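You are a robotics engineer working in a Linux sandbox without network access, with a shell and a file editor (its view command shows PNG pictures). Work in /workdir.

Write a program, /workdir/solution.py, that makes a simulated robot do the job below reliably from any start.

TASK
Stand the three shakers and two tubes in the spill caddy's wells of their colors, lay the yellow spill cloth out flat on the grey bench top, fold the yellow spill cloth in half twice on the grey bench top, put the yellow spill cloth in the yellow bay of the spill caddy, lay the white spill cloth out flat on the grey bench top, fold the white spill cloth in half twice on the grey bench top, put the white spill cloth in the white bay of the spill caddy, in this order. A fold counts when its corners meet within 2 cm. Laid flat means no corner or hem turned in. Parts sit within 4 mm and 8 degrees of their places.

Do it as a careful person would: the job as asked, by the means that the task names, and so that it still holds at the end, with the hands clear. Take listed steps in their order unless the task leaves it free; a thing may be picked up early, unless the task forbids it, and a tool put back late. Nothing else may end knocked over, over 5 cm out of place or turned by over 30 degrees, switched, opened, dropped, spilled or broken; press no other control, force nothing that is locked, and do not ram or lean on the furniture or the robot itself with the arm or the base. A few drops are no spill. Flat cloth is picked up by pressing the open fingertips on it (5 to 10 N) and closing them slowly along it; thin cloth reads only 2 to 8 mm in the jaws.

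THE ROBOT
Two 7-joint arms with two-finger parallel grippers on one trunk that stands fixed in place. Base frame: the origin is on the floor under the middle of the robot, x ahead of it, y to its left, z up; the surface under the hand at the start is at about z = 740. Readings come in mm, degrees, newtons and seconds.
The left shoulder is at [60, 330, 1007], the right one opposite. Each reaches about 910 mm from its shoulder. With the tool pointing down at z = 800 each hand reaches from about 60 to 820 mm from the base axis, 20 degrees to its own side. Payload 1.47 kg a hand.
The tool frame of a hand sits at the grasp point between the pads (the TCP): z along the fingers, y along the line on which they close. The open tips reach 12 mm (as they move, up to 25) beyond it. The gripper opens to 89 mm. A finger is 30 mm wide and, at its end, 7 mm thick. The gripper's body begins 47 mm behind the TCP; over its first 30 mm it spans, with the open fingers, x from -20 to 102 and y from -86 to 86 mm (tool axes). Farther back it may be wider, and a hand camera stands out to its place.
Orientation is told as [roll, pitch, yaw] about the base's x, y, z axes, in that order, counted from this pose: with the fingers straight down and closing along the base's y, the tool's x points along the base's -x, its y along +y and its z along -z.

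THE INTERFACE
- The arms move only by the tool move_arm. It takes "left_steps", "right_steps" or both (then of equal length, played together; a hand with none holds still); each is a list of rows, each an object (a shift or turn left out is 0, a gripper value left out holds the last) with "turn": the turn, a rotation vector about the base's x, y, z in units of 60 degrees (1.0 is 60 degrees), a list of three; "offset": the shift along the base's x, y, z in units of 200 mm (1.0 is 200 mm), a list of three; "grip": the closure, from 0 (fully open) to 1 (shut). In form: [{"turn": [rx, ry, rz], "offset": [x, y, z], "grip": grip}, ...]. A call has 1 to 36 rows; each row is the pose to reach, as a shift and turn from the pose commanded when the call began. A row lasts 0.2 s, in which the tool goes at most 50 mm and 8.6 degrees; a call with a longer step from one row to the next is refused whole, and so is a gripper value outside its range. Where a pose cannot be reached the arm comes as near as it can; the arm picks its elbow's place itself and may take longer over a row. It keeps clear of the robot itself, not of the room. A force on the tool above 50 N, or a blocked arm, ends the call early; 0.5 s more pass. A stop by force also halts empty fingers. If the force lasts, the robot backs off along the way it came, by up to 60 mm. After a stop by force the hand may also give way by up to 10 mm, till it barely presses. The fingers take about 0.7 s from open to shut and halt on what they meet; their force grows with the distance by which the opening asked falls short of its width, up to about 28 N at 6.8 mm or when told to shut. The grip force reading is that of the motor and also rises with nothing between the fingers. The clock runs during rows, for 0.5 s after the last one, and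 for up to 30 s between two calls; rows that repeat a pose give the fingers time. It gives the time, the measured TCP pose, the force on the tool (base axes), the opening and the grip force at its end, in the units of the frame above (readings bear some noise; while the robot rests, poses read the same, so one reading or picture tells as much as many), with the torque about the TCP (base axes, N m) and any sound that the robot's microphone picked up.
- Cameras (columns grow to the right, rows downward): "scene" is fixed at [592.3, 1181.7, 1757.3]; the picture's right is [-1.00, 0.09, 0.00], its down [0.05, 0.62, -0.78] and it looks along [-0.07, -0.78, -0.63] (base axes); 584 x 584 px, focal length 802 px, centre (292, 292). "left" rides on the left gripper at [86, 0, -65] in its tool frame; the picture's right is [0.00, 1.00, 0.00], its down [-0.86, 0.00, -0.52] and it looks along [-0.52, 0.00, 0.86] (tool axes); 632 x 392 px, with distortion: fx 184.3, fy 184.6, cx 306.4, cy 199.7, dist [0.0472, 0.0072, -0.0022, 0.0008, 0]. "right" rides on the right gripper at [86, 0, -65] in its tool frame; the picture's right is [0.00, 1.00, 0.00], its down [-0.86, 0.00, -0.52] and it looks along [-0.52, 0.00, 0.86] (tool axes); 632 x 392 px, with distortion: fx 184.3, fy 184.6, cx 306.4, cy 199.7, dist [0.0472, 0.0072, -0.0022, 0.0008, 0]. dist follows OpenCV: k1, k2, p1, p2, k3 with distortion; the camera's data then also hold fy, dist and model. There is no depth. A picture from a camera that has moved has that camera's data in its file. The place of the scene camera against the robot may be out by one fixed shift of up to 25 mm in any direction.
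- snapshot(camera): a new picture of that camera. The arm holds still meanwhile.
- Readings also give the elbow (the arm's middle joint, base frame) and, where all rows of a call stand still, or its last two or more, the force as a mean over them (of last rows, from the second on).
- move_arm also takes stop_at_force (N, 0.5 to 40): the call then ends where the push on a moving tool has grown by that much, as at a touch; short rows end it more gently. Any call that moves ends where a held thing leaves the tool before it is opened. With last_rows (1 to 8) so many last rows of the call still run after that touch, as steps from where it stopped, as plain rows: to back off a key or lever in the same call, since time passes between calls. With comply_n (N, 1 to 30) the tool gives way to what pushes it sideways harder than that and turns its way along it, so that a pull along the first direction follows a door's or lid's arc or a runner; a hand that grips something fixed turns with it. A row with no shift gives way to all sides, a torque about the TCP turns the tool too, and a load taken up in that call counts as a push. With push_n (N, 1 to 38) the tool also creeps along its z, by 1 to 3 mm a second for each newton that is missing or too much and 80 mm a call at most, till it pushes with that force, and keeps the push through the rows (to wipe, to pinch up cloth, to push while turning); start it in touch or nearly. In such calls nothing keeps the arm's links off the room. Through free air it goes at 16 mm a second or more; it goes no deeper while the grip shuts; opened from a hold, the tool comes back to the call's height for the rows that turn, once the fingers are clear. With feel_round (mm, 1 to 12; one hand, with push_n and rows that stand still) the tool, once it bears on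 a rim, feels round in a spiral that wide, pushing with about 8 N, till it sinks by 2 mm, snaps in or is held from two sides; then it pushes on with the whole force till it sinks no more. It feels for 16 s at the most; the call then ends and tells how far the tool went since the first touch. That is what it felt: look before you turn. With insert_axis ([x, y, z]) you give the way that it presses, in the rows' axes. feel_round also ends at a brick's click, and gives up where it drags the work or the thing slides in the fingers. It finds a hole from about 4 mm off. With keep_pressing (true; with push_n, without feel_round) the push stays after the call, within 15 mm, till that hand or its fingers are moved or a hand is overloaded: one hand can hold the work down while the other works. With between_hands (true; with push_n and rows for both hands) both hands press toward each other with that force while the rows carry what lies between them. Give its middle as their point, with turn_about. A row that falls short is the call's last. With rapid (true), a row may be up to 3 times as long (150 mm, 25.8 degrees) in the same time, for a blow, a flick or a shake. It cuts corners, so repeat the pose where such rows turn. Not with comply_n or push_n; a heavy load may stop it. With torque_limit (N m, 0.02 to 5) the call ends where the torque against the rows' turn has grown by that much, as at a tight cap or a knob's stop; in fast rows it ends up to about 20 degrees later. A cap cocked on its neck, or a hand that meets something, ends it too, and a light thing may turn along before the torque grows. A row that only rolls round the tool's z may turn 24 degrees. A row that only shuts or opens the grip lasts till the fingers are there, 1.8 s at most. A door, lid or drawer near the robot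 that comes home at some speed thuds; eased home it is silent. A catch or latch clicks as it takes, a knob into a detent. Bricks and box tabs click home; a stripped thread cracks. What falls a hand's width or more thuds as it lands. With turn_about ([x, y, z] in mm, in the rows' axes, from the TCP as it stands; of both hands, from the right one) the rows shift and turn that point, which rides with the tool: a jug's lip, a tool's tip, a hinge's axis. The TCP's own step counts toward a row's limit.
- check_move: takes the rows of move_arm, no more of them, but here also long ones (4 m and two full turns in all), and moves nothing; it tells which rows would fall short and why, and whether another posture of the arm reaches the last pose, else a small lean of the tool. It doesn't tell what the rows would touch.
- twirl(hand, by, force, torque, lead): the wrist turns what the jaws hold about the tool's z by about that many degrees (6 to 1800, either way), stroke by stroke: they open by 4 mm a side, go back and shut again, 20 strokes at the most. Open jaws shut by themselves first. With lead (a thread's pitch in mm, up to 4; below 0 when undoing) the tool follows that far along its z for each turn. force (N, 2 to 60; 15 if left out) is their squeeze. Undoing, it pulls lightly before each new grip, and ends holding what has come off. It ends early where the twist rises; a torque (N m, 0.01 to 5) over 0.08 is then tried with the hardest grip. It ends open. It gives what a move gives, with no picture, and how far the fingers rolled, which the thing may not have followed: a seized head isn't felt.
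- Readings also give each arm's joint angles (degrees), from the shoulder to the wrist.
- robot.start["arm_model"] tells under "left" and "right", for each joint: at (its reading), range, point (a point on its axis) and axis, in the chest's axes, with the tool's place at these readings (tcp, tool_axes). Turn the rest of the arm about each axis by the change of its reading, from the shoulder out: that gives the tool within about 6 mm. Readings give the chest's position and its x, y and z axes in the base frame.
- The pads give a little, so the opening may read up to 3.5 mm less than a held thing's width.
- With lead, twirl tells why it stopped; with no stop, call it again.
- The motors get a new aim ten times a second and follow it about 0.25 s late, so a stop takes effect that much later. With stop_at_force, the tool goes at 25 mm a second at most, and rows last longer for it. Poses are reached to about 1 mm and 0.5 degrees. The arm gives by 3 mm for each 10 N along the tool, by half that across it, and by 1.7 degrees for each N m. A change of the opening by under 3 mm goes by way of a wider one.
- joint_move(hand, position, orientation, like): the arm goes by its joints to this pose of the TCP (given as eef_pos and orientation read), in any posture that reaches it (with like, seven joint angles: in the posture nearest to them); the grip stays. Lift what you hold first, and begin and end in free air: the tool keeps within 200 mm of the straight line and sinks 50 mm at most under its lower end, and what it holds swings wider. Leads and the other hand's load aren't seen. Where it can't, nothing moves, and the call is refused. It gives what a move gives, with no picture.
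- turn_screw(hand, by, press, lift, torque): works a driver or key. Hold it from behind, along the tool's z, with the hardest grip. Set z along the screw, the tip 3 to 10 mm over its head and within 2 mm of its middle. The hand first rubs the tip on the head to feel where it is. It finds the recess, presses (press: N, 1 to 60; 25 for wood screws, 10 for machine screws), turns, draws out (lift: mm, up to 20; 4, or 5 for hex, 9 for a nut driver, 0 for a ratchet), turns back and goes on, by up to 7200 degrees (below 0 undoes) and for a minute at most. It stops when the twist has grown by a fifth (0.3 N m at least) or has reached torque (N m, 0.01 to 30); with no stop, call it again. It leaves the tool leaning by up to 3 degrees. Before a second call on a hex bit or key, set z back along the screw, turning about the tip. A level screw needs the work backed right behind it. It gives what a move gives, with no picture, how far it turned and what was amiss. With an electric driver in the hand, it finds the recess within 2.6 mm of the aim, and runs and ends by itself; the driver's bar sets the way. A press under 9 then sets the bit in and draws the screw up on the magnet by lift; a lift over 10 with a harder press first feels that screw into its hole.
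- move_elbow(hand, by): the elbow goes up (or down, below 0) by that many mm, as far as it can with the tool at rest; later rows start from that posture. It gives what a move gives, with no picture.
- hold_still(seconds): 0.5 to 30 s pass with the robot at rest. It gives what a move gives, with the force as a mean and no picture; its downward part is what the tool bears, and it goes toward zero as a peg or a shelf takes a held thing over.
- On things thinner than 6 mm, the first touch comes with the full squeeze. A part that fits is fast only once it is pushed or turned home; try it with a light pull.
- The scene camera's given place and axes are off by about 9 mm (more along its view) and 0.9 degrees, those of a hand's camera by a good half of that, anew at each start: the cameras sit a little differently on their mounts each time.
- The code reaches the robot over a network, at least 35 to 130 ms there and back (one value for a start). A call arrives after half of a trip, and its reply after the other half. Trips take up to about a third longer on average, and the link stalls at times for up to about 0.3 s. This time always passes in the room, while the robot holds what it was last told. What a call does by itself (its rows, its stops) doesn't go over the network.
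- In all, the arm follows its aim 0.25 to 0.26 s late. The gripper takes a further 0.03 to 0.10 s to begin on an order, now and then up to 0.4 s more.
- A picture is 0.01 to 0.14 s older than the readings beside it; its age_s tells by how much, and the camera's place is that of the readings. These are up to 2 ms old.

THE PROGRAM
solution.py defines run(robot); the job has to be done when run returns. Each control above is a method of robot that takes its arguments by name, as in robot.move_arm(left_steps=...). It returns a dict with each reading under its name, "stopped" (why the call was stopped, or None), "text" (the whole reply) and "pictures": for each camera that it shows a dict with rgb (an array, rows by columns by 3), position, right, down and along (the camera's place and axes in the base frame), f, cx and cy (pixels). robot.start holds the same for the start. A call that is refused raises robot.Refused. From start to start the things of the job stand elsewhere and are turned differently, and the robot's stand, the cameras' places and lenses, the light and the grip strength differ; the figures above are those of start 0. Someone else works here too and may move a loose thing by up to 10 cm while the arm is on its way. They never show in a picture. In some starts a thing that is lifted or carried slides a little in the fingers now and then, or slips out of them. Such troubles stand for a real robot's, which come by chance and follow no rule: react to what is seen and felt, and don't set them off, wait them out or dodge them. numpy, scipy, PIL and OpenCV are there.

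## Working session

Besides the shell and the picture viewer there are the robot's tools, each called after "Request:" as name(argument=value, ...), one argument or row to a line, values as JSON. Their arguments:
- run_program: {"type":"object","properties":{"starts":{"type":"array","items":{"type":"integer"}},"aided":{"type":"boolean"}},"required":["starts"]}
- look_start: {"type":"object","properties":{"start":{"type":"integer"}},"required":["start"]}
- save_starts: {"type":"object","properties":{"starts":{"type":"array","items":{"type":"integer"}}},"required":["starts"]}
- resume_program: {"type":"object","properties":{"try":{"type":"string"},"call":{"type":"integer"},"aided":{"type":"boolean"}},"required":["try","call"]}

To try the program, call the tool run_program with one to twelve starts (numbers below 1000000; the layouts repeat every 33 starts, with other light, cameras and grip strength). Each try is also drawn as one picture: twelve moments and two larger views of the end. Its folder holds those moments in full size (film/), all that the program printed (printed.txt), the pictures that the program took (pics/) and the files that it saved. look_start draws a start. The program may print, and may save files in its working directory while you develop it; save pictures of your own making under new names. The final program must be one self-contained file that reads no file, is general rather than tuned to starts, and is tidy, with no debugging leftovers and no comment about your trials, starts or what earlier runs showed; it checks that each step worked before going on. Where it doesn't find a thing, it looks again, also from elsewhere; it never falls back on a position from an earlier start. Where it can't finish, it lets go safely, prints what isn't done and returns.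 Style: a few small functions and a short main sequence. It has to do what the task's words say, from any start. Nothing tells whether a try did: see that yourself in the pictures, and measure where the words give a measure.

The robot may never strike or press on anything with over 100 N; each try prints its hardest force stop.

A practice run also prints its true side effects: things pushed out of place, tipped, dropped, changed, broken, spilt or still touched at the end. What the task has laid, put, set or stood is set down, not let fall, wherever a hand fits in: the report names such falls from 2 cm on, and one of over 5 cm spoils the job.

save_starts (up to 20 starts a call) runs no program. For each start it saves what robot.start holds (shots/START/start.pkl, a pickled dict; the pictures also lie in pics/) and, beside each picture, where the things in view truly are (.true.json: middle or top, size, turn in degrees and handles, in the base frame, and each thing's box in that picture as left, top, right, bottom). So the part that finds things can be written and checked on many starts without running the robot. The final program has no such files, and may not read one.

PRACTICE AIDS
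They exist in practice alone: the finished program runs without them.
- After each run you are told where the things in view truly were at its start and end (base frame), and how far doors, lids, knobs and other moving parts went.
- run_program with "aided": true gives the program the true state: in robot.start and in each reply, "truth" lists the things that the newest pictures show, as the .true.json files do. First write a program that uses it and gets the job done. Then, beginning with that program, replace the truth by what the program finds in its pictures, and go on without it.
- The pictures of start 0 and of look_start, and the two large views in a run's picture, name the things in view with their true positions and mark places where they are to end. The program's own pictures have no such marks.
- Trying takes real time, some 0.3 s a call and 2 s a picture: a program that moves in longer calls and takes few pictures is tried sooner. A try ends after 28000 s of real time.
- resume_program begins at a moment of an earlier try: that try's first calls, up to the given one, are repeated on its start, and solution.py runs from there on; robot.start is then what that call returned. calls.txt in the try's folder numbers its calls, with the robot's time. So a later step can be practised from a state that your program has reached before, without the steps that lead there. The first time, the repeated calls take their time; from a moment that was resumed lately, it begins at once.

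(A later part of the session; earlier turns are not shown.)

```bash
cd /workdir; ls dev dev/parts; wc -l dev/parts/*
```

```text
dev:
70_cloth_run014.py.txt
__pycache__
build.sh
cl0.py
dbg.py
devx.py
lg.sh
mock.py
mont.py
off.py
parts
rig0.py
sol.py
strip.py
t1.py
t10.py
t11.py
t12.py
t13.py
t14.py
t15.py
t2.py
t3.py
t4.py
t5.py
t6.py
t7.py
t8.py
t9.py
view

dev/parts:
10_core.py
20_view.py
30_find.py
40_room.py
50_bottles.py
60_outline.py
70_cloth.py
  191 dev/parts/10_core.py
  159 dev/parts/20_view.py
  187 dev/parts/30_find.py
  162 dev/parts/40_room.py
  250 dev/parts/50_bottles.py
  112 dev/parts/60_outline.py
  272 dev/parts/70_cloth.py
 1333 total
```

```bash
cd /workdir; cat dev/parts/10_core.py dev/parts/20_view.py dev/parts/40_room.py
```

```text
"""Stock the spill caddy: stand the bottles in their wells, then flatten, fold and stow both cloths.

A hand pose is [x, y, z, turn, lean_x, lean_y] in mm and degrees: `turn` is the compass direction of
the hand's camera side, and `lean` is the way and angle by which the fingers point off straight down.
"""
import collections
import itertools
import math

import cv2
import numpy as np
from scipy import ndimage, optimize
from scipy.spatial.transform import Rotation

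LEFT, RIGHT = "left", "right"
HANDS = (LEFT, RIGHT)
SIDE = {LEFT: 1.0, RIGHT: -1.0}
BENCH = 740.0
TIP = 24.5                  # the nearly shut fingertips reach this far beyond the TCP
FULL_OPEN = 88.6
TRAVEL = 990.0              # TCP height at which a hand, or a bottle in it, clears everything


class Trouble(Exception):
    """A step did not work out."""


# ---------------------------------------------------------------- geometry

def unit(v):
    return np.asarray(v, float) / max(np.linalg.norm(v), 1e-9)


def perp(v):
    return np.array([-v[1], v[0]])


def heading(v):
    return math.degrees(math.atan2(v[1], v[0]))


def towards(degrees):
    return np.array([math.cos(math.radians(degrees)), math.sin(math.radians(degrees))])


def wrap(degrees):
    return (degrees + 180.0) % 360.0 - 180.0


def gap(a, b):
    return float(np.linalg.norm(np.asarray(a)[:2] - np.asarray(b)[:2]))


def pose(xy, z, turn, lean=(0.0, 0.0)):
    return np.array([xy[0], xy[1], z, turn, lean[0], lean[1]], float)


def raised(p, dz):
    return p + [0, 0, dz, 0, 0, 0]


def at_height(p, z):
    return raised(p, z - p[2])


def tool_axes(p):
    c, s = towards(p[3])
    lean = Rotation.from_rotvec([p[5], -p[4], 0.0], degrees=True).as_matrix()
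    return lean @ np.array([[c, s, 0.0], [s, -c, 0.0], [0.0, 0.0, -1.0]])


# ---------------------------------------------------------------- the arms

UPPER_ARM, FOREARM, WRIST_OFFSET, WRIST_TO_TCP = 297.7, 351.2, 76.0, 247.0
FOREARM_KINK = math.radians(12.8)


def shoulder(hand):
    return np.array([60.0, 330.0 * SIDE[hand], 1007.0])


def bearing(hand, xy):
    return heading(np.asarray(xy)[:2] - shoulder(hand)[:2])


def wrist_turn(hand, xy, direction):
    """The value of `turn` for that direction which lies within the wrist's range at xy."""
    return bearing(hand, xy) + wrap(direction - bearing(hand, xy))


def slack(hand, p):
    """How far (roughly in mm) a pose is from the arm's limits with the elbow up; below 0 is out of reach."""
    axes = tool_axes(p)
    z, radial = axes[:, 2], np.zeros(3)
    for _ in range(3):
        span = p[:3] - WRIST_TO_TCP * z - WRIST_OFFSET * radial - shoulder(hand)
        length, along, level = np.linalg.norm(span), unit(span), unit([*perp(span), 0.0])
        cosine = (FOREARM ** 2 + length ** 2 - UPPER_ARM ** 2) / (2 * FOREARM * length)
        droop = math.acos(np.clip(cosine, -1, 1)) + FOREARM_KINK
        under = math.cos(droop) * np.cross(level, along) - math.sin(droop) * along
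        twist = math.atan(z @ level / (z @ under + math.copysign(0.1, z @ under)))
        radial = unit(np.cross(z, math.cos(twist) * level - math.sin(twist) * under))
    roll = math.degrees(math.atan2(np.cross(axes[:, 0], radial) @ z, axes[:, 0] @ radial))
    nominal = p[3] - bearing(hand, p)
    roll = nominal + wrap(roll - nominal)
    return min(UPPER_ARM + FOREARM - 3 - length, length - 165, 2 * (163 - abs(roll)), 3 * (68 - abs(math.degrees(twist))))


def way_slack(hand, poses):
    """The least slack along straight moves through the poses."""
    halves = [(a + b) / 2 for a, b in zip(poses, poses[1:])]
    return min(slack(hand, p) for p in [*poses, *halves])


def closure(opening):
    return float(np.clip(1 - opening / FULL_OPEN, 0, 1))


class Rig:
    """The robot, with its latest readings and the corrections found for its hand cameras."""

    def __init__(self, robot):
        self.robot = robot
        self.pose, self.aim = {}, {}
        self.mount = {hand: np.zeros(6) for hand in HANDS}
        self.balance = {hand: np.ones(3) for hand in HANDS}
        self.sweep_shifts = itertools.cycle([(0, 0), (-50, 60), (-20, -70)])
        self.note(robot.start, dict.fromkeys(HANDS))

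    def note(self, reply, aims):
        """Takes in a reply; `aims` gives the poses that were commanded, or None where the robot chose its own."""
        self.reply = reply
        for hand in HANDS:
            axes = Rotation.from_euler("xyz", reply[hand + "_orientation"], degrees=True).as_matrix() * [-1, 1, -1]
            lean = unit(axes[:2, 2]) * math.degrees(math.acos(np.clip(-axes[2, 2], -1, 1)))
            upright = tool_axes(pose((0, 0), 0, 0, lean)).T @ axes[:, 0]
            place = reply[hand + "_eef_pos"]
            rough = bearing(hand, place) + SIDE[hand] * reply[hand + "_joint angles"][6]
            self.pose[hand] = np.array([*place, rough + wrap(-heading(upright) - rough), *lean])
        for hand, aim in aims.items():
            kept = aim is not None and not reply.get("stopped") and np.linalg.norm(aim - self.pose[hand]) < 6
            self.aim[hand] = 0.8 * aim + 0.2 * self.pose[hand] if kept else self.pose[hand].copy()

    def opening(self, hand):
        return self.reply[hand + "_opening"]

    def force(self, hand):
        return np.array(self.reply[hand + "_contact_force"])

    def rows(self, hand, path, opening):
        start = self.aim[hand]
        back = tool_axes(start).T
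        grip = {} if opening is None else {"grip": closure(opening)}
        return [{"offset": ((p - start)[:3] / 200).tolist(),
                 "turn": (Rotation.from_matrix(tool_axes(p) @ back).as_rotvec(degrees=True) / 60).tolist(), **grip}
                for p in path]

    def move(self, ways, step=42.0, opening=None, settle=0, **options):
        """Moves hands together along straight legs ({hand: pose or poses}); tells whether they arrived."""
        ways = {hand: np.vstack([self.aim[hand], way]) for hand, way in ways.items()}
        legs = np.stack([np.diff(way, axis=0) for way in ways.values()])
        counts = np.maximum(np.linalg.norm(legs[..., :3], axis=2) / step, np.linalg.norm(legs[..., 3:], axis=2) / 7.5)
        marks = np.r_[0, np.cumsum(np.maximum(np.ceil(counts.max(axis=0)), 1))]
        ticks = np.arange(1, marks[-1] + 1 + settle)
        paths = {hand: np.stack([np.interp(ticks, marks, way[:, k]) for k in range(6)], 1) for hand, way in ways.items()}
        done = 0
        while done < len(ticks):
            swing = np.max([abs(path[done:, 3] - self.pose[hand][3]) for hand, path in paths.items()], axis=0)
            end = done + max(1, min(36, int(np.sum(np.maximum.accumulate(swing) < 170))))
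            steps = {hand + "_steps": self.rows(hand, path[done:end], opening) for hand, path in paths.items()}
            self.note(self.robot.move_arm(**steps, **options), {hand: path[end - 1] for hand, path in paths.items()})
            if self.reply["stopped"] or any(np.linalg.norm(self.pose[hand] - path[end - 1]) > 22 for hand, path in paths.items()):
                return False
            done = end
        return True

    def fingers(self, hands, openings, still=(0.0, 0.0), **options):
        """Takes the jaws through those openings; the hands shift so that the finger on the `still` side stays put."""
        steps, aims = {}, {}
        for hand in hands:
            shifts = [(max(self.opening(hand), 10) - max(ahead, 10)) / 2 * np.array(still) for ahead in [*openings[1:], openings[-1]]]
            steps[hand + "_steps"] = [{"offset": [*(shift / 200).tolist(), 0.0], "grip": closure(opening)}
                                      for shift, opening in zip(shifts, openings)]
            aims[hand] = None if options else self.aim[hand] + [*shifts[-1], 0, 0, 0, 0]
        self.note(self.robot.move_arm(**steps, **options), aims if options or any(still) else {})

    def look(self, hand):
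        picture = self.robot.snapshot(camera=hand)["pictures"][hand]
        return View(picture, self.mount[hand], self.balance[hand], self.pose[hand], self.opening(hand))


# ---------------------------------------------------------------- pictures

CAMERA_IN_TOOL = np.array([86.0, 0.0, -65.0])


class Grid:
    """A level raster over the bench: the first index runs along x, the second along y."""

    def __init__(self, low, high, step):
        self.low, self.step = np.array(low[:2], float), step
        counts = np.round((np.array(high[:2]) - self.low) / step).astype(int) + 1
        self.xy = self.low + step * np.stack(np.indices(counts), -1)

    @classmethod
    def around(cls, centre, reach, step):
        return cls(np.array(centre[:2]) - reach, np.array(centre[:2]) + reach, step)

    def at(self, z):
        return np.dstack([self.xy, np.full(self.xy.shape[:2], float(z))])

    def place(self, index):
        return self.low + self.step * np.asarray(index, float)

    def peak(self, score):
        """Place and height of the highest point of a score map, finer than the raster."""
        index = np.array(np.unravel_index(np.argmax(score), score.shape))
        fine = index.astype(float)
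        for axis, d in enumerate(np.eye(2, dtype=int)):
            if 0 < index[axis] < score.shape[axis] - 1:
                a, b, c = (score[tuple(index + k * d)] for k in (-1, 0, 1))
                fine[axis] += 0.5 * (a - c) / min(a - 2 * b + c, -1e-9)
        return self.place(fine), float(score.max())


BENCH_GRID = Grid((150, -950), (1100, 750), 4.0)


def box_corners(x, y, z):
    return np.array(list(itertools.product(x, y, z)), float)


class View:
    """One picture of a hand camera; `mount` and `balance` are that camera's corrections."""

    def __init__(self, picture, mount, balance, hand_pose, opening):
        self.picture, self.mount, self.balance = picture, mount, balance
        self.rgb = np.asarray(picture["rgb"], np.float32)
        self.clear = np.zeros(self.rgb.shape[:2], np.uint8)
        self.clear[2:-2, 2:-2] = 1
        half, parts = opening / 2, [box_corners((-40, 46), (-75, 75), (-62, -42))]
        for side in (-1, 1):
            parts.append(box_corners((-21, 21), (side * (half - 7), side * (half + 19)), (-25, 22 if half > 40 else 31)))
            parts.append(box_corners((-24, 24), (side * (half - 7), side * (half + 44)), (-60, -14)))
        for part in parts:
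            outline = self.pixels(hand_pose[:3] + part @ tool_axes(hand_pose).T, np.zeros(6))
            cv2.fillConvexPoly(self.clear, cv2.convexHull(outline.astype(np.int32)), 0)

    def frame(self, mount=None):
        mount = self.mount if mount is None else mount
        axes = np.stack([self.picture[k] for k in ("right", "down", "along")], 1)
        return self.picture["position"] + axes @ mount[:3], axes @ Rotation.from_rotvec(mount[3:], degrees=True).as_matrix()

    @property
    def place(self):
        return self.frame()[0]

    def pixels(self, points, mount=None):
        place, axes = self.frame(mount)
        local = (points - place) @ axes
        depth = np.maximum(local[..., 2], 1e-3)
        x, y = np.clip(local[..., 0] / depth, -2.5, 2.5), np.clip(local[..., 1] / depth, -2.5, 2.5)
        k1, k2, p1, p2, k3 = self.picture.get("dist", np.zeros(5))
        r2 = x * x + y * y
        radial = 1 + r2 * (k1 + r2 * (k2 + r2 * k3))
        u = x * radial + 2 * p1 * x * y + p2 * (r2 + 2 * x * x)
        v = y * radial + p1 * (r2 + 2 * y * y) + 2 * p2 * x * y
        f = self.picture["f"]
        return np.stack([f * u + self.picture["cx"], self.picture.get("fy", f) * v + self.picture["cy"]], -1)

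    def sample(self, points):
        """Colours at a 2-D array of points, balanced so that the bench is grey, and which points are in sight."""
        uv = self.pixels(points).astype(np.float32)
        rgb = cv2.remap(self.rgb, uv, None, cv2.INTER_CUBIC, borderMode=cv2.BORDER_REPLICATE)
        return (np.clip(rgb, 1, 255) * self.balance).astype(np.float32), cv2.remap(self.clear, uv, None, cv2.INTER_NEAREST) > 0

    def steepness(self, points):
        """Cosine of the angle between the line of sight and straight down."""
        rays = self.place - points
        return rays[..., 2] / np.linalg.norm(rays, axis=-1)


def hue_and_saturation(rgb):
    hsv = cv2.cvtColor(rgb, cv2.COLOR_RGB2HSV)
    return hsv[..., 0], hsv[..., 1]


HUES = {"red": (3, 13, 0.38), "orange": (27, 11, 0.45), "yellow": (50, 13, 0.33),
        "green": (125, 35, 0.28), "blue": (220, 20, 0.30), "purple": (280, 28, 0.26)}


def coloured(rgb, colour):
    hue, saturation = hue_and_saturation(rgb)
    if colour == "black":
        value = rgb.max(-1)
        surroundings = cv2.morphologyEx(value, cv2.MORPH_CLOSE, np.ones((25, 25), np.uint8))
        usual = np.median(value[value > 0.5 * np.percentile(value, 90)])
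        return (value < 0.68 * np.minimum(surroundings, 1.12 * usual)) & (saturation < 0.3)
    middle, spread, least = HUES[colour]
    return (abs(wrap(hue - middle)) < spread) & (saturation > least) & (rgb.max(-1) > 25)


def warmth(rgb):
    """Log ratio of red to blue: zero on the bench, whatever the shade, and above it on white cloth."""
    return np.log(rgb[..., 0] / rgb[..., 2])


def mosaic(views, grid, z, feature):
    """Mean of a feature over the views, each counting by how steeply it looks; and where any of them sees."""
    points = grid.at(z)
    total, weights = 0.0, 0.0
    for view in views:
        rgb, seen = view.sample(points)
        weight = seen * np.maximum(view.steepness(points) - 0.35, 0) ** 4
        total, weights = total + weight * feature(rgb), weights + weight
    return (total / np.maximum(weights, 1e-12)).astype(np.float32), weights > 0


def biggest_blob(mask):
    labels, count = ndimage.label(mask)
    return labels == 1 + np.argmax(np.bincount(labels.ravel(), minlength=2)[1:]) if count else mask


def edge_match(view, centre, feature, shape, search):
    """Slides an outline over the level of `centre`, to where the feature steps up most on entering it.

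    shape(offsets) gives the signed distance from the outline and which parts of it count.
    Returns the place and the height of the step, which is zero if the outline is out of sight.
    """
    size, step = 36.0, 0.75
    distance, used = shape(Grid.around((0, 0), size, step).xy)
    kernel = (-distance * np.exp(-distance ** 2 / 4.5) * used).astype(np.float32)
    grid = Grid.around(centre, size + step * round(search / step), step)
    rgb, seen = view.sample(grid.at(centre[2]))
    total = abs(kernel).sum()
    score = cv2.matchTemplate(feature(rgb).astype(np.float32), kernel * 2 / total, cv2.TM_CCORR)
    hidden = cv2.matchTemplate((~seen).astype(np.float32), abs(kernel) / total, cv2.TM_CCORR)
    inner = Grid(grid.low + size, grid.xy[-1, -1] - size, step)
    place, strength = inner.peak(score * (hidden < 0.02))
    inside = abs(place - centre[:2]).max() < step * (round(search / step) - 0.6)
    return np.array([*place, centre[2]]), strength * inside


def camera_over(xy, height, turn, lean):
    """The hand pose that puts its camera at that height above xy."""
    p = pose((0, 0), 0, turn, lean * towards(turn))
    p[:3] = np.array([xy[0], xy[1], height]) - tool_axes(p) @ CAMERA_IN_TOOL
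    return p


# ---------------------------------------------------------------- keeping track of the room

PARKED = {hand: pose((340, 400 * SIDE[hand]), 1030, 0) for hand in HANDS}
SURVEY = [
    {LEFT: pose((430, 380), 1070, 0, (14, 0)), RIGHT: pose((480, -330), 1080, 0, (18, 0))},
    {LEFT: pose((620, 230), 1070, 0, (40, 0)), RIGHT: pose((620, -150), 1070, 0, (40, 0))},
    {LEFT: pose((400, 260), 1070, 0, (14, 0)), RIGHT: pose((430, -30), 1070, 0, (14, 0))},
]


def other(hand):
    return LEFT if hand == RIGHT else RIGHT


def hand_boxes(opening):
    """Lowest and highest corners of boxes that hold the hand, in the tool's axes."""
    half = opening / 2
    return np.array([[(-16, -half - 12, -15), (16, half + 12, TIP)],
                     [(-20, -half - 42, -47), (20, half + 42, -15)],
                     [(-25, -80, -80), (105, 80, -47)],
                     [(-70, -55, -300), (105, 55, -77)]], float)


class Room:
    """Where the bench, the caddy and the bottles were last seen."""

    def __init__(self):
        self.low = self.high = self.caddy = self.bare = self.zone = None
        self.cloths = {}
        self.chance = np.random.default_rng(0)
        self.bottles = {}           # colour: [x, y] if standing, [x, y, direction] if fallen, None if not known
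        self.seated = set()
        self.misses = []            # (colour, place) of sightings that a close look did not bear out

    def well(self, colour):
        return on_caddy(self.caddy, BOTTLES[colour][2], RIM)[:2]

    def inside(self, xy):
        """Distance of points from the edge of the bench, below zero outside."""
        return np.minimum(xy - self.low, self.high - xy).min(axis=-1)

    def obstacles(self, without):
        cells = Grid(-CADDY_HALF, CADDY_HALF, 12.0).xy.reshape(-1, 2)
        in_bay = np.any([(abs(cells - bay) < 82).all(-1) for bay in BAYS.values()], axis=0)
        points = [on_caddy(self.caddy, cell, RIM) for cell in cells[~in_bay]]
        for colour, (radius, height, _) in BOTTLES.items():
            xy = self.well(colour) if colour in self.seated else self.bottles.get(colour)
            if xy is not None and colour != without:
                points += [[*(xy[:2] + radius * towards(a)), z] for a in range(0, 360, 30) for z in np.linspace(BENCH, FLOOR + height, 7)]
        return np.array(points)

    def clearance(self, p, opening, obstacles):
        """The least distance of the hand from the obstacles and from the walls behind and right of the bench."""
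        axes, boxes = tool_axes(p), hand_boxes(opening)
        local = ((obstacles - p[:3]) @ axes)[:, None]
        apart = np.linalg.norm(np.maximum(np.maximum(boxes[:, 0] - local, local - boxes[:, 1]), 0), axis=-1).min()
        corners = p[:3] + np.vstack([box_corners(*box.T) for box in boxes]) @ axes.T
        return min(apart, self.high[0] - corners[:, 0].max() - 10, corners[:, 1].min() - self.low[1] - 10)


def rise(rig):
    """Brings low hands straight up, and inward as far as their reach asks."""
    for hand in HANDS:
        if rig.pose[hand][2] < TRAVEL - 50:
            up = at_height(rig.pose[hand], TRAVEL - 40)
            while slack(hand, up) < min(0, slack(hand, rig.pose[hand])) and gap(up, shoulder(hand)) > 550:
                up[:2] -= 10 * towards(bearing(hand, up))
            rig.move({hand: [at_height(rig.pose[hand], max(rig.pose[hand][2], 890)), up]})


def travel(rig, hand, goal, **options):
    """Takes one hand to a pose in free air, with the other one out of its way."""
    ways = {hand: goal}
    if gap(rig.pose[other(hand)], PARKED[other(hand)]) > 20:
        rig.move({other(hand): PARKED[other(hand)]})
    return rig.move(ways, settle=2, **options)


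def look_at(rig, hand, xy, height, turn=0.0, opening=FULL_OPEN):
    """A picture from as nearly above xy as the hand reaches; `turn` counts from the arm's own direction."""
    direction = bearing(hand, xy)
    choices = (camera_over(xy - back * towards(direction), height, direction + turn * share, lean)
               for back in range(0, 400, 25) for share in (1, 0.6) for lean in (14, 24, 34, 44))
    travel(rig, hand, next((p for p in choices if slack(hand, p) > 8), PARKED[hand]), opening=opening)
    return rig.look(hand)


def sweep(rig):
    """Pictures of the whole bench from both hands, each time from somewhat different places."""
    rise(rig)
    views, shift = [], next(rig.sweep_shifts)
    for stop in SURVEY:
        rig.move({hand: p + [*shift, 0, 0, 0, 0] for hand, p in stop.items()}, opening=FULL_OPEN, settle=2)
        views += [rig.look(hand) for hand in HANDS]
    return views


def first_survey(rig, room):
    """Finds the bench and the caddy, and corrects the right camera's mount on the caddy's marks."""
    views = sweep(rig)
    for view in views[-2:]:
        balance_colours(view)
    room.low, room.high = find_bench(views)
    for _ in range(3):
        rough = spot_caddy(views)
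        if rough is not None:
            spot = on_caddy(rough, (50, 0), RIM)[:2]
            close = [look_at(rig, RIGHT, spot, height, turn) for height, turn in ((1040, -100), (1020, 0), (1040, 100))]
            room.caddy = fit_caddy([view for view in views[1::2] + close], rough, calibrate=True)
            if room.caddy is not None:
                return note_things(room, views + close)
        views = sweep(rig)
    raise Trouble("the spill caddy was not found")


def note_things(room, views):
    room.bare = mosaic(views, BENCH_GRID, BENCH, looks_like_bench)[0] > 0.5
    for colour in BAYS:
        mask = cloth_mask(views, room, colour, BENCH_GRID)[0]
        if mask.any():
            room.cloths[colour] = BENCH_GRID.xy[mask].mean(axis=0)
    for colour in BOTTLES.keys() - room.seated:
        allowed = (room.inside(BENCH_GRID.xy) > 25) & (BENCH_GRID.xy[..., 0] > room.low[0] + 60 * (colour == "black"))
        for place in [place for name, place in room.misses if name == colour]:
            allowed = allowed * np.where(np.linalg.norm(BENCH_GRID.xy - place[:2], axis=-1) < 25, 0.6, 1.0)
        place, fit = spot_cap(views, colour, BENCH + BOTTLES[colour][1], BENCH_GRID, allowed)
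        if fit < 0.42:
            lying, lying_fit = spot_fallen(views, colour, BENCH_GRID, allowed)
            place, fit = (lying, lying_fit) if lying_fit > fit + 0.28 else (place, fit)
        room.bottles[colour] = place if fit > 0.15 else None


def survey(rig, room):
    views = sweep(rig)
    rough = spot_caddy(views)
    if rough is not None and np.linalg.norm(wrap(rough - room.caddy)) > 8:
        room.caddy = rough
    note_things(room, views)


def caddy_in_place(room, view):
    """Whether the picture shows the caddy where it was; small shifts are taken over."""
    exact = fit_caddy([view], room.caddy)
    if exact is not None:
        room.caddy = exact
        return True
    marks = caddy_marks(view, room.caddy, 5)
    return any(gap(view.pixels(on_caddy(room.caddy, local, local[2])), pixel) < 1.5 for local, pixel in marks)


def find_caddy(rig, room, opening):
    """Looks for the caddy from above, with whatever the right hand holds."""
    for height, turn in ((1080, 0), (1110, 70), (1110, -70)):
        view = look_at(rig, RIGHT, room.caddy[:2], height, turn, opening)
        rough = spot_caddy([view])
        if rough is not None:
            exact = fit_caddy([view], rough)
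            room.caddy = rough if exact is None else exact
            if exact is not None:
                return
```

```bash
cd /workdir; cat dev/parts/60_outline.py dev/parts/70_cloth.py
```

```text
# ---------------------------------------------------------------- seeing a cloth

SHEET = 250.0               # side of a spill cloth
CLOTH = BENCH + 3.0


def yellowness(rgb):
    hue = hue_and_saturation(rgb)[0]
    return (1 - rgb[..., 2] / rgb[..., 1]) * (abs(hue - 52) < 20) / 0.7


def whiteness(rgb):
    smooth = cv2.GaussianBlur(rgb, (0, 0), 1.0)
    vivid = ndimage.binary_dilation(hue_and_saturation(smooth)[1] > 0.24, iterations=2)
    level = 3 * warmth(smooth) + np.log(rgb[..., 1])
    dull = ~vivid & (rgb[..., 1] > 0.5 * np.median(rgb[..., 1]))
    return (level - np.percentile(level[dull], 42)) * ~vivid / 0.45 if dull.any() else 0 * level


CLOTH_FEATURES = {"yellow": yellowness, "white": whiteness}
Corner = collections.namedtuple("Corner", "place back ahead angle flaw index")


class Outline:
    """The rim of a cloth as seen from above: points 1 mm apart, anticlockwise, and its corners."""

    def __init__(self, mask, grid):
        contour = max(cv2.findContours(mask.astype(np.uint8), cv2.RETR_EXTERNAL, cv2.CHAIN_APPROX_NONE)[0], key=len)
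        loop = ndimage.gaussian_filter1d(grid.place(contour[:, 0, ::-1]), 1.2, axis=0, mode="wrap")
        loop = np.vstack([loop, loop[:1]])
        run = np.r_[0, np.cumsum(np.linalg.norm(np.diff(loop, axis=0), axis=1))]
        self.points = np.stack([np.interp(np.arange(run[-1]), run, loop[:, k]) for k in (0, 1)], 1)
        self.area, self.centre = mask.sum() * grid.step ** 2, grid.xy[mask].mean(axis=0)
        self.corners = [self.corner(index) for index in self.bends()]

    def depth(self, xy):
        """How far a point lies inside the outline; below zero outside."""
        return cv2.pointPolygonTest(self.points.astype(np.float32), (float(xy[0]), float(xy[1])), True)

    def between(self, first, second):
        """The points from one corner anticlockwise to another."""
        return np.roll(self.points, -first.index, 0)[:(second.index - first.index) % len(self.points) + 1]

    def bends(self, reach=22):
        back, ahead = (np.roll(self.points, k, 0) - self.points for k in (reach, -reach))
        angles = np.degrees(np.arctan2(ahead[:, 0] * back[:, 1] - ahead[:, 1] * back[:, 0], (back * ahead).sum(1))) % 360
        return np.flatnonzero((angles < 140) & (angles == ndimage.minimum_filter1d(angles, 2 * reach + 1, mode="wrap")))

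    def corner(self, index):
        """The bend at that point; its flaw is near zero if it is sharp and square, like a corner of the cloth."""
        lines = []
        for sign in (-1, 1):
            side = self.points.take(index + sign * np.arange(8, 42), axis=0, mode="wrap")
            direction = np.linalg.svd(side - side.mean(0))[2][0]
            lines += [side.mean(0), direction * np.sign(direction @ (side[-1] - side[0]))]
        start, back, end, ahead = lines
        tip = start + back * np.linalg.lstsq(np.c_[back, -ahead], end - start, rcond=None)[0][0]
        blunt = np.linalg.norm(self.points - tip, axis=1).min()
        angle = math.degrees(math.acos(np.clip(back @ ahead, -1, 1)))
        flaw = abs(angle - 88) / 16 + max(blunt - 2, 0) / 4
        return Corner(tip if blunt < 6 else self.points[index], back, ahead, angle, flaw, index)

    def box(self):
        """The smallest rectangle round the cloth: its middle, the direction of its long side, and both sides."""
        middle, sides, turn = cv2.minAreaRect(self.points.astype(np.float32))
        return np.array(middle), towards(turn + 90 * (sides[1] > sides[0])), max(sides), min(sides)


def cloth_mask(views, room, colour, grid):
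    """The cells covered by that cloth, and the cells that are in sight."""
    feature, seen = mosaic(views, grid, CLOTH, CLOTH_FEATURES[colour])
    valid = seen & (beyond_caddy(room.caddy, grid.xy) > 2) & (room.inside(grid.xy) > (14 if colour == "white" else -80))
    bare = (valid & ~ndimage.binary_dilation(feature > 0.45, iterations=int(12 / grid.step))).astype(np.float32)
    blur = lambda image: cv2.GaussianBlur(image, (0, 0), 45 / grid.step)
    mask = valid & (feature - blur(feature * bare) / (blur(bare) + 0.02) > 0.45)
    mask = ndimage.binary_fill_holes(ndimage.binary_closing(mask, iterations=2))
    return biggest_blob(ndimage.binary_opening(mask)), seen


def see_cloth(rig, room, colour):
    """The cloth's outline, from as many pictures as it takes to see all round it."""
    views, spot = [], room.cloths[colour]
    for attempt in range(6):
        hand = RIGHT if gap(room.cloths[colour], shoulder(RIGHT)) < 760 and room.cloths[colour][1] < room.zone[1] + 170 else LEFT
        views.append(look_at(rig, hand, spot, 1120))
        grid = Grid.around(room.cloths[colour], 330, 1.5)
        mask, seen = cloth_mask(views, room, colour, grid)
        if mask.sum() * grid.step ** 2 < 3000:
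            survey(rig, room)
            views, spot = [], room.cloths[colour]
            continue
        room.cloths[colour] = grid.xy[mask].mean(axis=0)
        unseen = ndimage.binary_dilation(mask, iterations=4) & ~seen
        if not unseen.any() or len(views) == 3:
            return report(Outline(mask, grid), views, colour)  #DEV
        spot = (grid.xy[biggest_blob(unseen)].mean(axis=0) * 2 + room.cloths[colour]) / 3
    raise Trouble(f"the {colour} cloth was not found")


def report(o, views, colour):  #DEV
    import glob  #DEV
    g = Grid.around(o.centre, 210, 1.25); im = np.dstack([mosaic(views, g, CLOTH, lambda r: r[..., k])[0] for k in (2, 1, 0)])  #DEV
    im = np.clip(im, 0, 255).astype("u1")[::-1, ::-1].copy(); px = lambda p: tuple(int(v) for v in ((g.xy[-1, -1] - p) / 1.25)[::-1])  #DEV
    for p in o.points[::12]: cv2.circle(im, px(p), 0, (0, 0, 255), 1)  #DEV
    for c in o.corners: cv2.putText(im, f"{c.angle:.0f}/{c.flaw:.1f}", px(c.place), 0, .4, (255, 0, 0), 1)  #DEV
    n = len(glob.glob("o_*.png")); b = o.box()  #DEV
    cv2.putText(im, f"{P.get('tag', '')} {o.area ** .5:.0f} {b[2]:.0f}x{b[3]:.0f}", (3, 330), 0, .5, (0, 0, 255), 1); cv2.imwrite(f"o_{n:02d}_{colour}.png", im)  #DEV
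    print("SEE", n, colour, P.get("tag"), len(views), o.centre, f"side {o.area ** .5:.1f} box {b[2]:.1f} {b[3]:.1f}", [(round(c.angle), round(float(c.flaw), 1)) for c in o.corners])  #DEV
    return o  #DEV
P = {}  #DEV


# ---------------------------------------------------------------- handling a cloth

LAYER = 2.2                 # thickness of one layer of cloth
PINCH = 50.0                # opening from which a pleat is pinched up
ABOVE = 880.0
OUT, HOME = np.array([1.0, 0.0]), np.array([-1.0, 0.0])


def tips_at(xy, height, turn, lean=(0.0, 0.0)):
    """The hand pose that has the middle between its fingertips at that height over the bench."""
    p = pose(xy, BENCH + 1 + height, turn, lean)
    p[:3] -= TIP * tool_axes(p)[:, 2]
    return p


def choose_zone(room, colour):
    """The middle of the free lane on the bench in which that cloth is laid out and folded."""
    xy = BENCH_GRID.xy[BENCH_GRID.xy[..., 0] < 680]
    right = max([room.low[1], *xy[beyond_caddy(room.caddy, xy) < 8][:, 1]])
    left = room.high[1] - (160 if colour == "yellow" else 20)
    y = (left + right) / 2 if left - right < 440 else np.clip(20, right + 220, left - 220)
    room.zone = np.array([room.low[0] + 200, y])


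def holding(rig, hands):
    return all(rig.opening(hand) > 1.2 for hand in hands)


def release(rig, hands, opening=PINCH, still=(0.0, 0.0)):
    """Opens the fingers and draws them back along the tool, then up."""
    thickness = max(10, *(rig.opening(hand) for hand in hands))
    rig.fingers(hands, [0, *np.linspace(thickness, opening, 6)[1:], opening] if any(still) else [opening], still)
    clear = {hand: rig.aim[hand] - [*(45 * tool_axes(rig.aim[hand])[:, 2]), 0, 0, 0] for hand in hands}
    rig.move({hand: [p, pose(p, max(ABOVE + 40, p[2]), p[3])] for hand, p in clear.items()}, step=25)


def hover(rig, grips, width=PINCH):
    if len(grips) == 1:
        (hand, p), = grips.items()
        travel(rig, hand, [at_height(p, TRAVEL - 30), at_height(p, ABOVE)], opening=width)
    else:
        rig.move({hand: [at_height(p, TRAVEL - 30), at_height(p, ABOVE)] for hand, p in grips.items()}, opening=width, settle=1)


def pinch(rig, grips, width=PINCH, force=7, still=(0.0, 0.0)):
    """Pinches up a pleat under each hovering hand; a hand that comes up empty tries again, wider and harder."""
    empty = dict(grips)
    for jaws, push in ((width, force), (width + 14, force + 3)):
        rig.move({hand: raised(p, 22) for hand, p in empty.items()}, step=25, settle=1, opening=jaws)
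        rig.move(empty, step=6, stop_at_force=5)
        if any(still): rig.fingers(list(empty), [jaws] * 4, push_n=push); print("split", [rig.reply[h + "_moment"] for h in empty])  #DEV
        closing = np.linspace(jaws, 0, 9)[1:] if any(still) else [jaws / 2, 0]
        rig.fingers(list(empty), [jaws, jaws, jaws, *closing, 0], still, push_n=push)
        print("PINCH", jaws, push, [rig.opening(hand) for hand in grips])  #DEV
        empty = {hand: p for hand, p in grips.items() if not holding(rig, [hand])}
        if not empty:
            return True
        rig.move({hand: raised(rig.aim[hand], 24) for hand in empty})
    release(rig, list(grips))
    return False


def trail(end, direction, profile):
    """Poses that come to `end` in that direction; the profile gives how far back and how much higher each is."""
    return [end + [*(-back * direction), up, 0, 0, 0] for back, up in profile]


def laying_way(end, direction, hang, run):
    """Poses that brush cloth hanging that far below the fingers over the bench, and trail it to `end`."""
    return trail(end, direction, [(run, hang + 22), (run - 15, hang - 12), (hang + 10, hang - 28), (30, 16), (0, 0)])


def easiest_grip(room, spots):
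    """The handiest way to pinch at one of the (rating, spot, turn) given, as (hand, pose); or None."""
    options, obstacles = [], room.obstacles(None)
    for (rating, spot, turn), hand, flip, lean in itertools.product(spots, HANDS, (0, 180), (0, 15, 30)):
        p = tips_at(spot, LAYER + lean / 5, wrist_turn(hand, spot, turn + flip), lean * towards(bearing(hand, spot)))
        home = pose(room.zone, 900, p[3])
        reach = way_slack(hand, [p, at_height(p, TRAVEL - 30), home])
        if reach > 3 and room.inside(spot) > 30 and room.clearance(p, PINCH, obstacles) > 5:
            options.append((rating + lean / 20 - min(reach, 60) / 200, hand, p))
    return min(options, key=lambda option: option[0])[1:] if options else None


def slide_in(rig, room, outline):
    """Draws the cloth over the bench to the middle of the lane, by the rim that faces it."""
    way = room.zone + [20, 0] - outline.centre
    rim = next(d for d in range(0, 400, 2) if outline.depth(outline.centre + d * unit(way)) < 0)
    grip = easiest_grip(room, [(back / 30, outline.centre + (rim - back) * unit(way), heading(way) + 90) for back in (32, 60)])
    if grip is None:
        raise Trouble("the cloth is out of reach")
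    hand, p = grip
    hover(rig, {hand: p})
    if pinch(rig, {hand: p}):
        end = tips_at(p[:2] + way, 8, p[3])
        rig.move({hand: [raised(p, 10), raised(end, 4), end]}, step=30)
        release(rig, [hand], still=-unit(way))


def drag_out(rig, room, outline):
    """Lifts the cloth by its best corner till it hangs free, and draws it out along the lane."""
    spots = []
    for corner in outline.corners:
        inward = unit(corner.back + corner.ahead)
        spot = corner.place + inward * np.clip(27 / math.tan(math.radians(min(corner.angle, 120) / 2)) + 9, 32, 55)
        spots.append((doubt(corner) + room.chance.random() / 2, spot, heading(inward)))
    if P.get("fallback") == "middle":
        spots = []
        for corner in outline.corners:
            for side, turning in ((corner.ahead, 1), (corner.back, -1)):
                near = outline.points[(corner.index + turning * 105) % len(outline.points)]
                spot = near + 30 * turning * perp(side)
                if outline.depth(spot) > 24:
                    spots.append((doubt(corner) + room.chance.random() / 2 + abs((near - corner.place) @ perp(side)) / 15, spot, heading(side)))
    grip = easiest_grip(room, spots or [(0, outline.centre, 0)])
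    if grip is None:
        raise Trouble("no corner of the cloth is within reach")
    hand, p = grip
    hover(rig, {hand: p})
    if not pinch(rig, {hand: p}):
        return
    x, y = room.low[0] + 85, room.zone[1]
    turn = wrist_turn(hand, room.zone, 90 * SIDE[hand])
    if P.get("fallback") == "middle":
        inward = perp(towards(p[3])) * np.sign(perp(towards(p[3])) @ (outline.centre - p[:2]))
        turn = wrist_turn(hand, room.zone, p[3] - heading(inward))
    lift = [at_height(p, 860), at_height(p, 950), pose((x + 290, y), 1090, turn, (20, 0))]
    if rig.move({hand: lift}, step=35, settle=3):
        rig.move({hand: [pose((x + 300, y), 1070, turn, (20, 0)), pose((x + 40, y), 810, turn), tips_at((x, y), 8, turn)]}, step=28)
    release(rig, [hand])


def doubt(corner):
    """Near zero for what looks like a free corner of the cloth; pointed tips mostly hide one."""
    return min(corner.flaw, 1.4 if corner.angle < 75 else 2.2)


def end_grip(outline, corner, side, chord, turning):
    """The spot nearest to a corner where both fingers, closing across the rim, stand on cloth; and the rim's way."""
    rim = side if side @ chord > 0.6 and corner.flaw < 1.5 else chord
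    inward = turning * perp(rim)
    for along, deep in sorted(itertools.product(range(20, 84, 5), range(29, 60, 5)), key=lambda step: step[0] + 1.5 * step[1]):
        spot = corner.place + along * rim + deep * inward
        if all(outline.depth(spot + u * rim + v * inward) > 0 for u in (-8, 8) for v in (-25, 27)):
            return spot, heading(-rim)
    return None


def hem_way(room, turns, width, direction):
    """The ways of both hands that lay a hanging sheet down along the lane."""
    end = room.low[0] + (105 if direction[0] < 0 else 365)
    ways = {hand: laying_way(tips_at((end, room.zone[1] + SIDE[hand] * width / 2), P.get("layh", 7), turns[hand]), direction, 216, 290)
            for hand in HANDS}
    for way in ways.values():
        way[0][4] = way[1][4] = 8.0 * (direction[0] < 0)
    return ways


def edge_grips(room, outline, first, second):
    """Poses for both hands on the rim between two corners, their turns and the direction for laying it; or None.

    The sheet is laid toward the strip of cloth outside the grips, which would otherwise end up turned over.
    """
    chord = unit(second.place - first.place)
    ends = [end_grip(outline, first, first.ahead, chord, 1), end_grip(outline, second, second.back, -chord, -1)]
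    if None in ends:
        return None
    width, obstacles = gap(ends[0][0], ends[1][0]), room.obstacles(None)
    for flips in ((0, 0), (180, 0), (0, 180)):
        splay = np.clip((135 + sum(flips) / 3.6 - width) / 3, 0, 20)
        for order, direction in sorted(((ends, HOME), (ends[::-1], OUT)), key=lambda way: way[0][1][0][1] - way[0][0][0][1] + 30 * way[1][0]):
            line = unit(order[0][0] - order[1][0])
            swing = wrap(90 - heading(line))
            grips, turns = {}, {}
            for hand, (spot, outward), flip in zip(HANDS, order, flips):
                grips[hand] = tips_at(spot, LAYER + splay / 5, wrist_turn(hand, spot, outward + flip), -splay * SIDE[hand] * line)
                turns[hand] = grips[hand][3] + swing + wrap(90 * SIDE[hand] + flip - grips[hand][3] - swing)
            ways = hem_way(room, turns, max(width, 170), direction)
            if abs(swing) < 120 and splay < 20 and all(
                    way_slack(hand, [grips[hand], at_height(grips[hand], TRAVEL - 30), *ways[hand]]) > 0
                    and room.clearance(grips[hand], PINCH, obstacles) > 5 for hand in HANDS):
                return grips, turns, direction
    return None


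def find_hem(room, outline):
    """A plan for lifting the cloth by the two corners that most likely end one hem, or None."""
    rated = []
    for first, second in itertools.permutations(outline.corners, 2):
        length = gap(first.place, second.place)
        outside = (first.place - outline.between(first, second)) @ perp(unit(second.place - first.place))
        if 150 < length < 285 and outside.max() < 45:
            odd = doubt(first) + doubt(second) + abs(length - SHEET + 5) / 35 + (outside.max() - outside.min()) / 25
            rated.append((odd + room.chance.random() / 2, first, second))
    plans = (edge_grips(room, outline, first, second) for _, first, second in sorted(rated, key=lambda pair: pair[0]))
    return next((plan for plan in plans if plan is not None), None)


def lay_out(rig, room, grips, turns, direction):
    """Lifts the cloth by one hem with both hands, draws the hem taut and lays the sheet down."""
    hover(rig, grips)
    if not pinch(rig, grips, force=P.get("layforce", 7)):
        return
    start = hem_way(room, turns, gap(*grips.values()), direction)
    for hand, way in start.items():
        way[0][5] = -SIDE[hand] * np.linalg.norm(grips[hand][4:])
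    if rig.move({hand: [at_height(grips[hand], 900), start[hand][0]] for hand in HANDS}, step=30, settle=3):
        rig.move({hand: way[0] for hand, way in hem_way(room, turns, SHEET - 20, direction).items()}, step=2.5, stop_at_force=1.5)
        width = gap(*rig.aim.values()) - P.get("ease", 12)
        print("taut", gap(*grips.values()), width, rig.force(LEFT), rig.force(RIGHT), direction, grips)  #DEV
        rig.move(hem_way(room, turns, width, direction), step=25)
    release(rig, HANDS, still=-direction)


def is_flat(outline):
    _, _, length, width = outline.box()
    square = len(outline.corners) == 4 and all(corner.flaw < 0.9 for corner in outline.corners)
    return square and width > SHEET - 10 and outline.area > 0.95 * length * width


def flatten(rig, room, colour):
    """Lays the cloth out by its hems till it is flat; where that does not help, draws it out by one corner."""
    areas = []
    for _ in range(P.get("tries", 9)):
        outline = see_cloth(rig, room, colour)
        if is_flat(outline):
            return outline
        areas.append(outline.area)
        stuck = len(areas) > 3 and areas[-1] < min(1.08 * max(areas[-4:-1]), 0.75 * SHEET ** 2)
        plan = None if stuck else find_hem(room, outline)
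        if gap(outline.centre, room.zone) > 160:
            P["tag"] = "slide"  #DEV
            slide_in(rig, room, outline)
        elif plan is None:
            P["tag"] = "drag"  #DEV
            drag_out(rig, room, outline)
            areas.clear()
        else:
            P["tag"] = "lay"  #DEV
            lay_out(rig, room, *plan)
        room.cloths[colour] = room.zone + [30, 0]
    raise Trouble(f"the {colour} cloth does not lie flat")


def first_fold(rig, room, outline):
    """Pinches a ridge along the sheet's middle line, lifts it till both halves hang, and trails them down."""
    corners = np.array([corner.place for corner in outline.corners])
    middles = (corners + np.roll(corners, 1, 0)) / 2
    line = max(middles - np.roll(middles, 2, 0), key=lambda v: v[1])
    reach = np.linalg.norm(line) / 2 - 34
    grips, ways = {}, {}
    for hand in HANDS:
        spot = corners.mean(0) + SIDE[hand] * reach * unit(line) - P.get("off1", 0) * perp(unit(line))
        grips[hand] = tips_at(spot, LAYER, wrist_turn(hand, spot, heading(SIDE[hand] * line)))
        end = tips_at((room.low[0] + 160, room.zone[1] + SIDE[hand] * reach), 13, 90 * SIDE[hand])
        ways[hand] = laying_way(end, HOME, 92, 230)
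    hover(rig, grips)
    if pinch(rig, grips):
        if rig.move({hand: [raised(p, 125), raised(ways[hand][0], 12)] for hand, p in grips.items()}, step=20, settle=2):
            rig.move(ways, step=20)
        release(rig, HANDS, 36)


def rim_grip(hand, rim, out, span, layers, flip=0):
    """The pose with one finger `span` inside a rim of that many layers, and the other on the bench just outside it."""
    spot = rim + (7 - span) / 2 * out
    tilt = math.degrees(math.atan(layers * LAYER / (span + 14)))
    return tips_at(spot, layers * LAYER / 2, wrist_turn(hand, spot, heading(out) + 90 + flip), -tilt * out)


def bay_middle(room, colour):
    return on_caddy(room.caddy, BAYS[colour], FLOOR)[:2]
```

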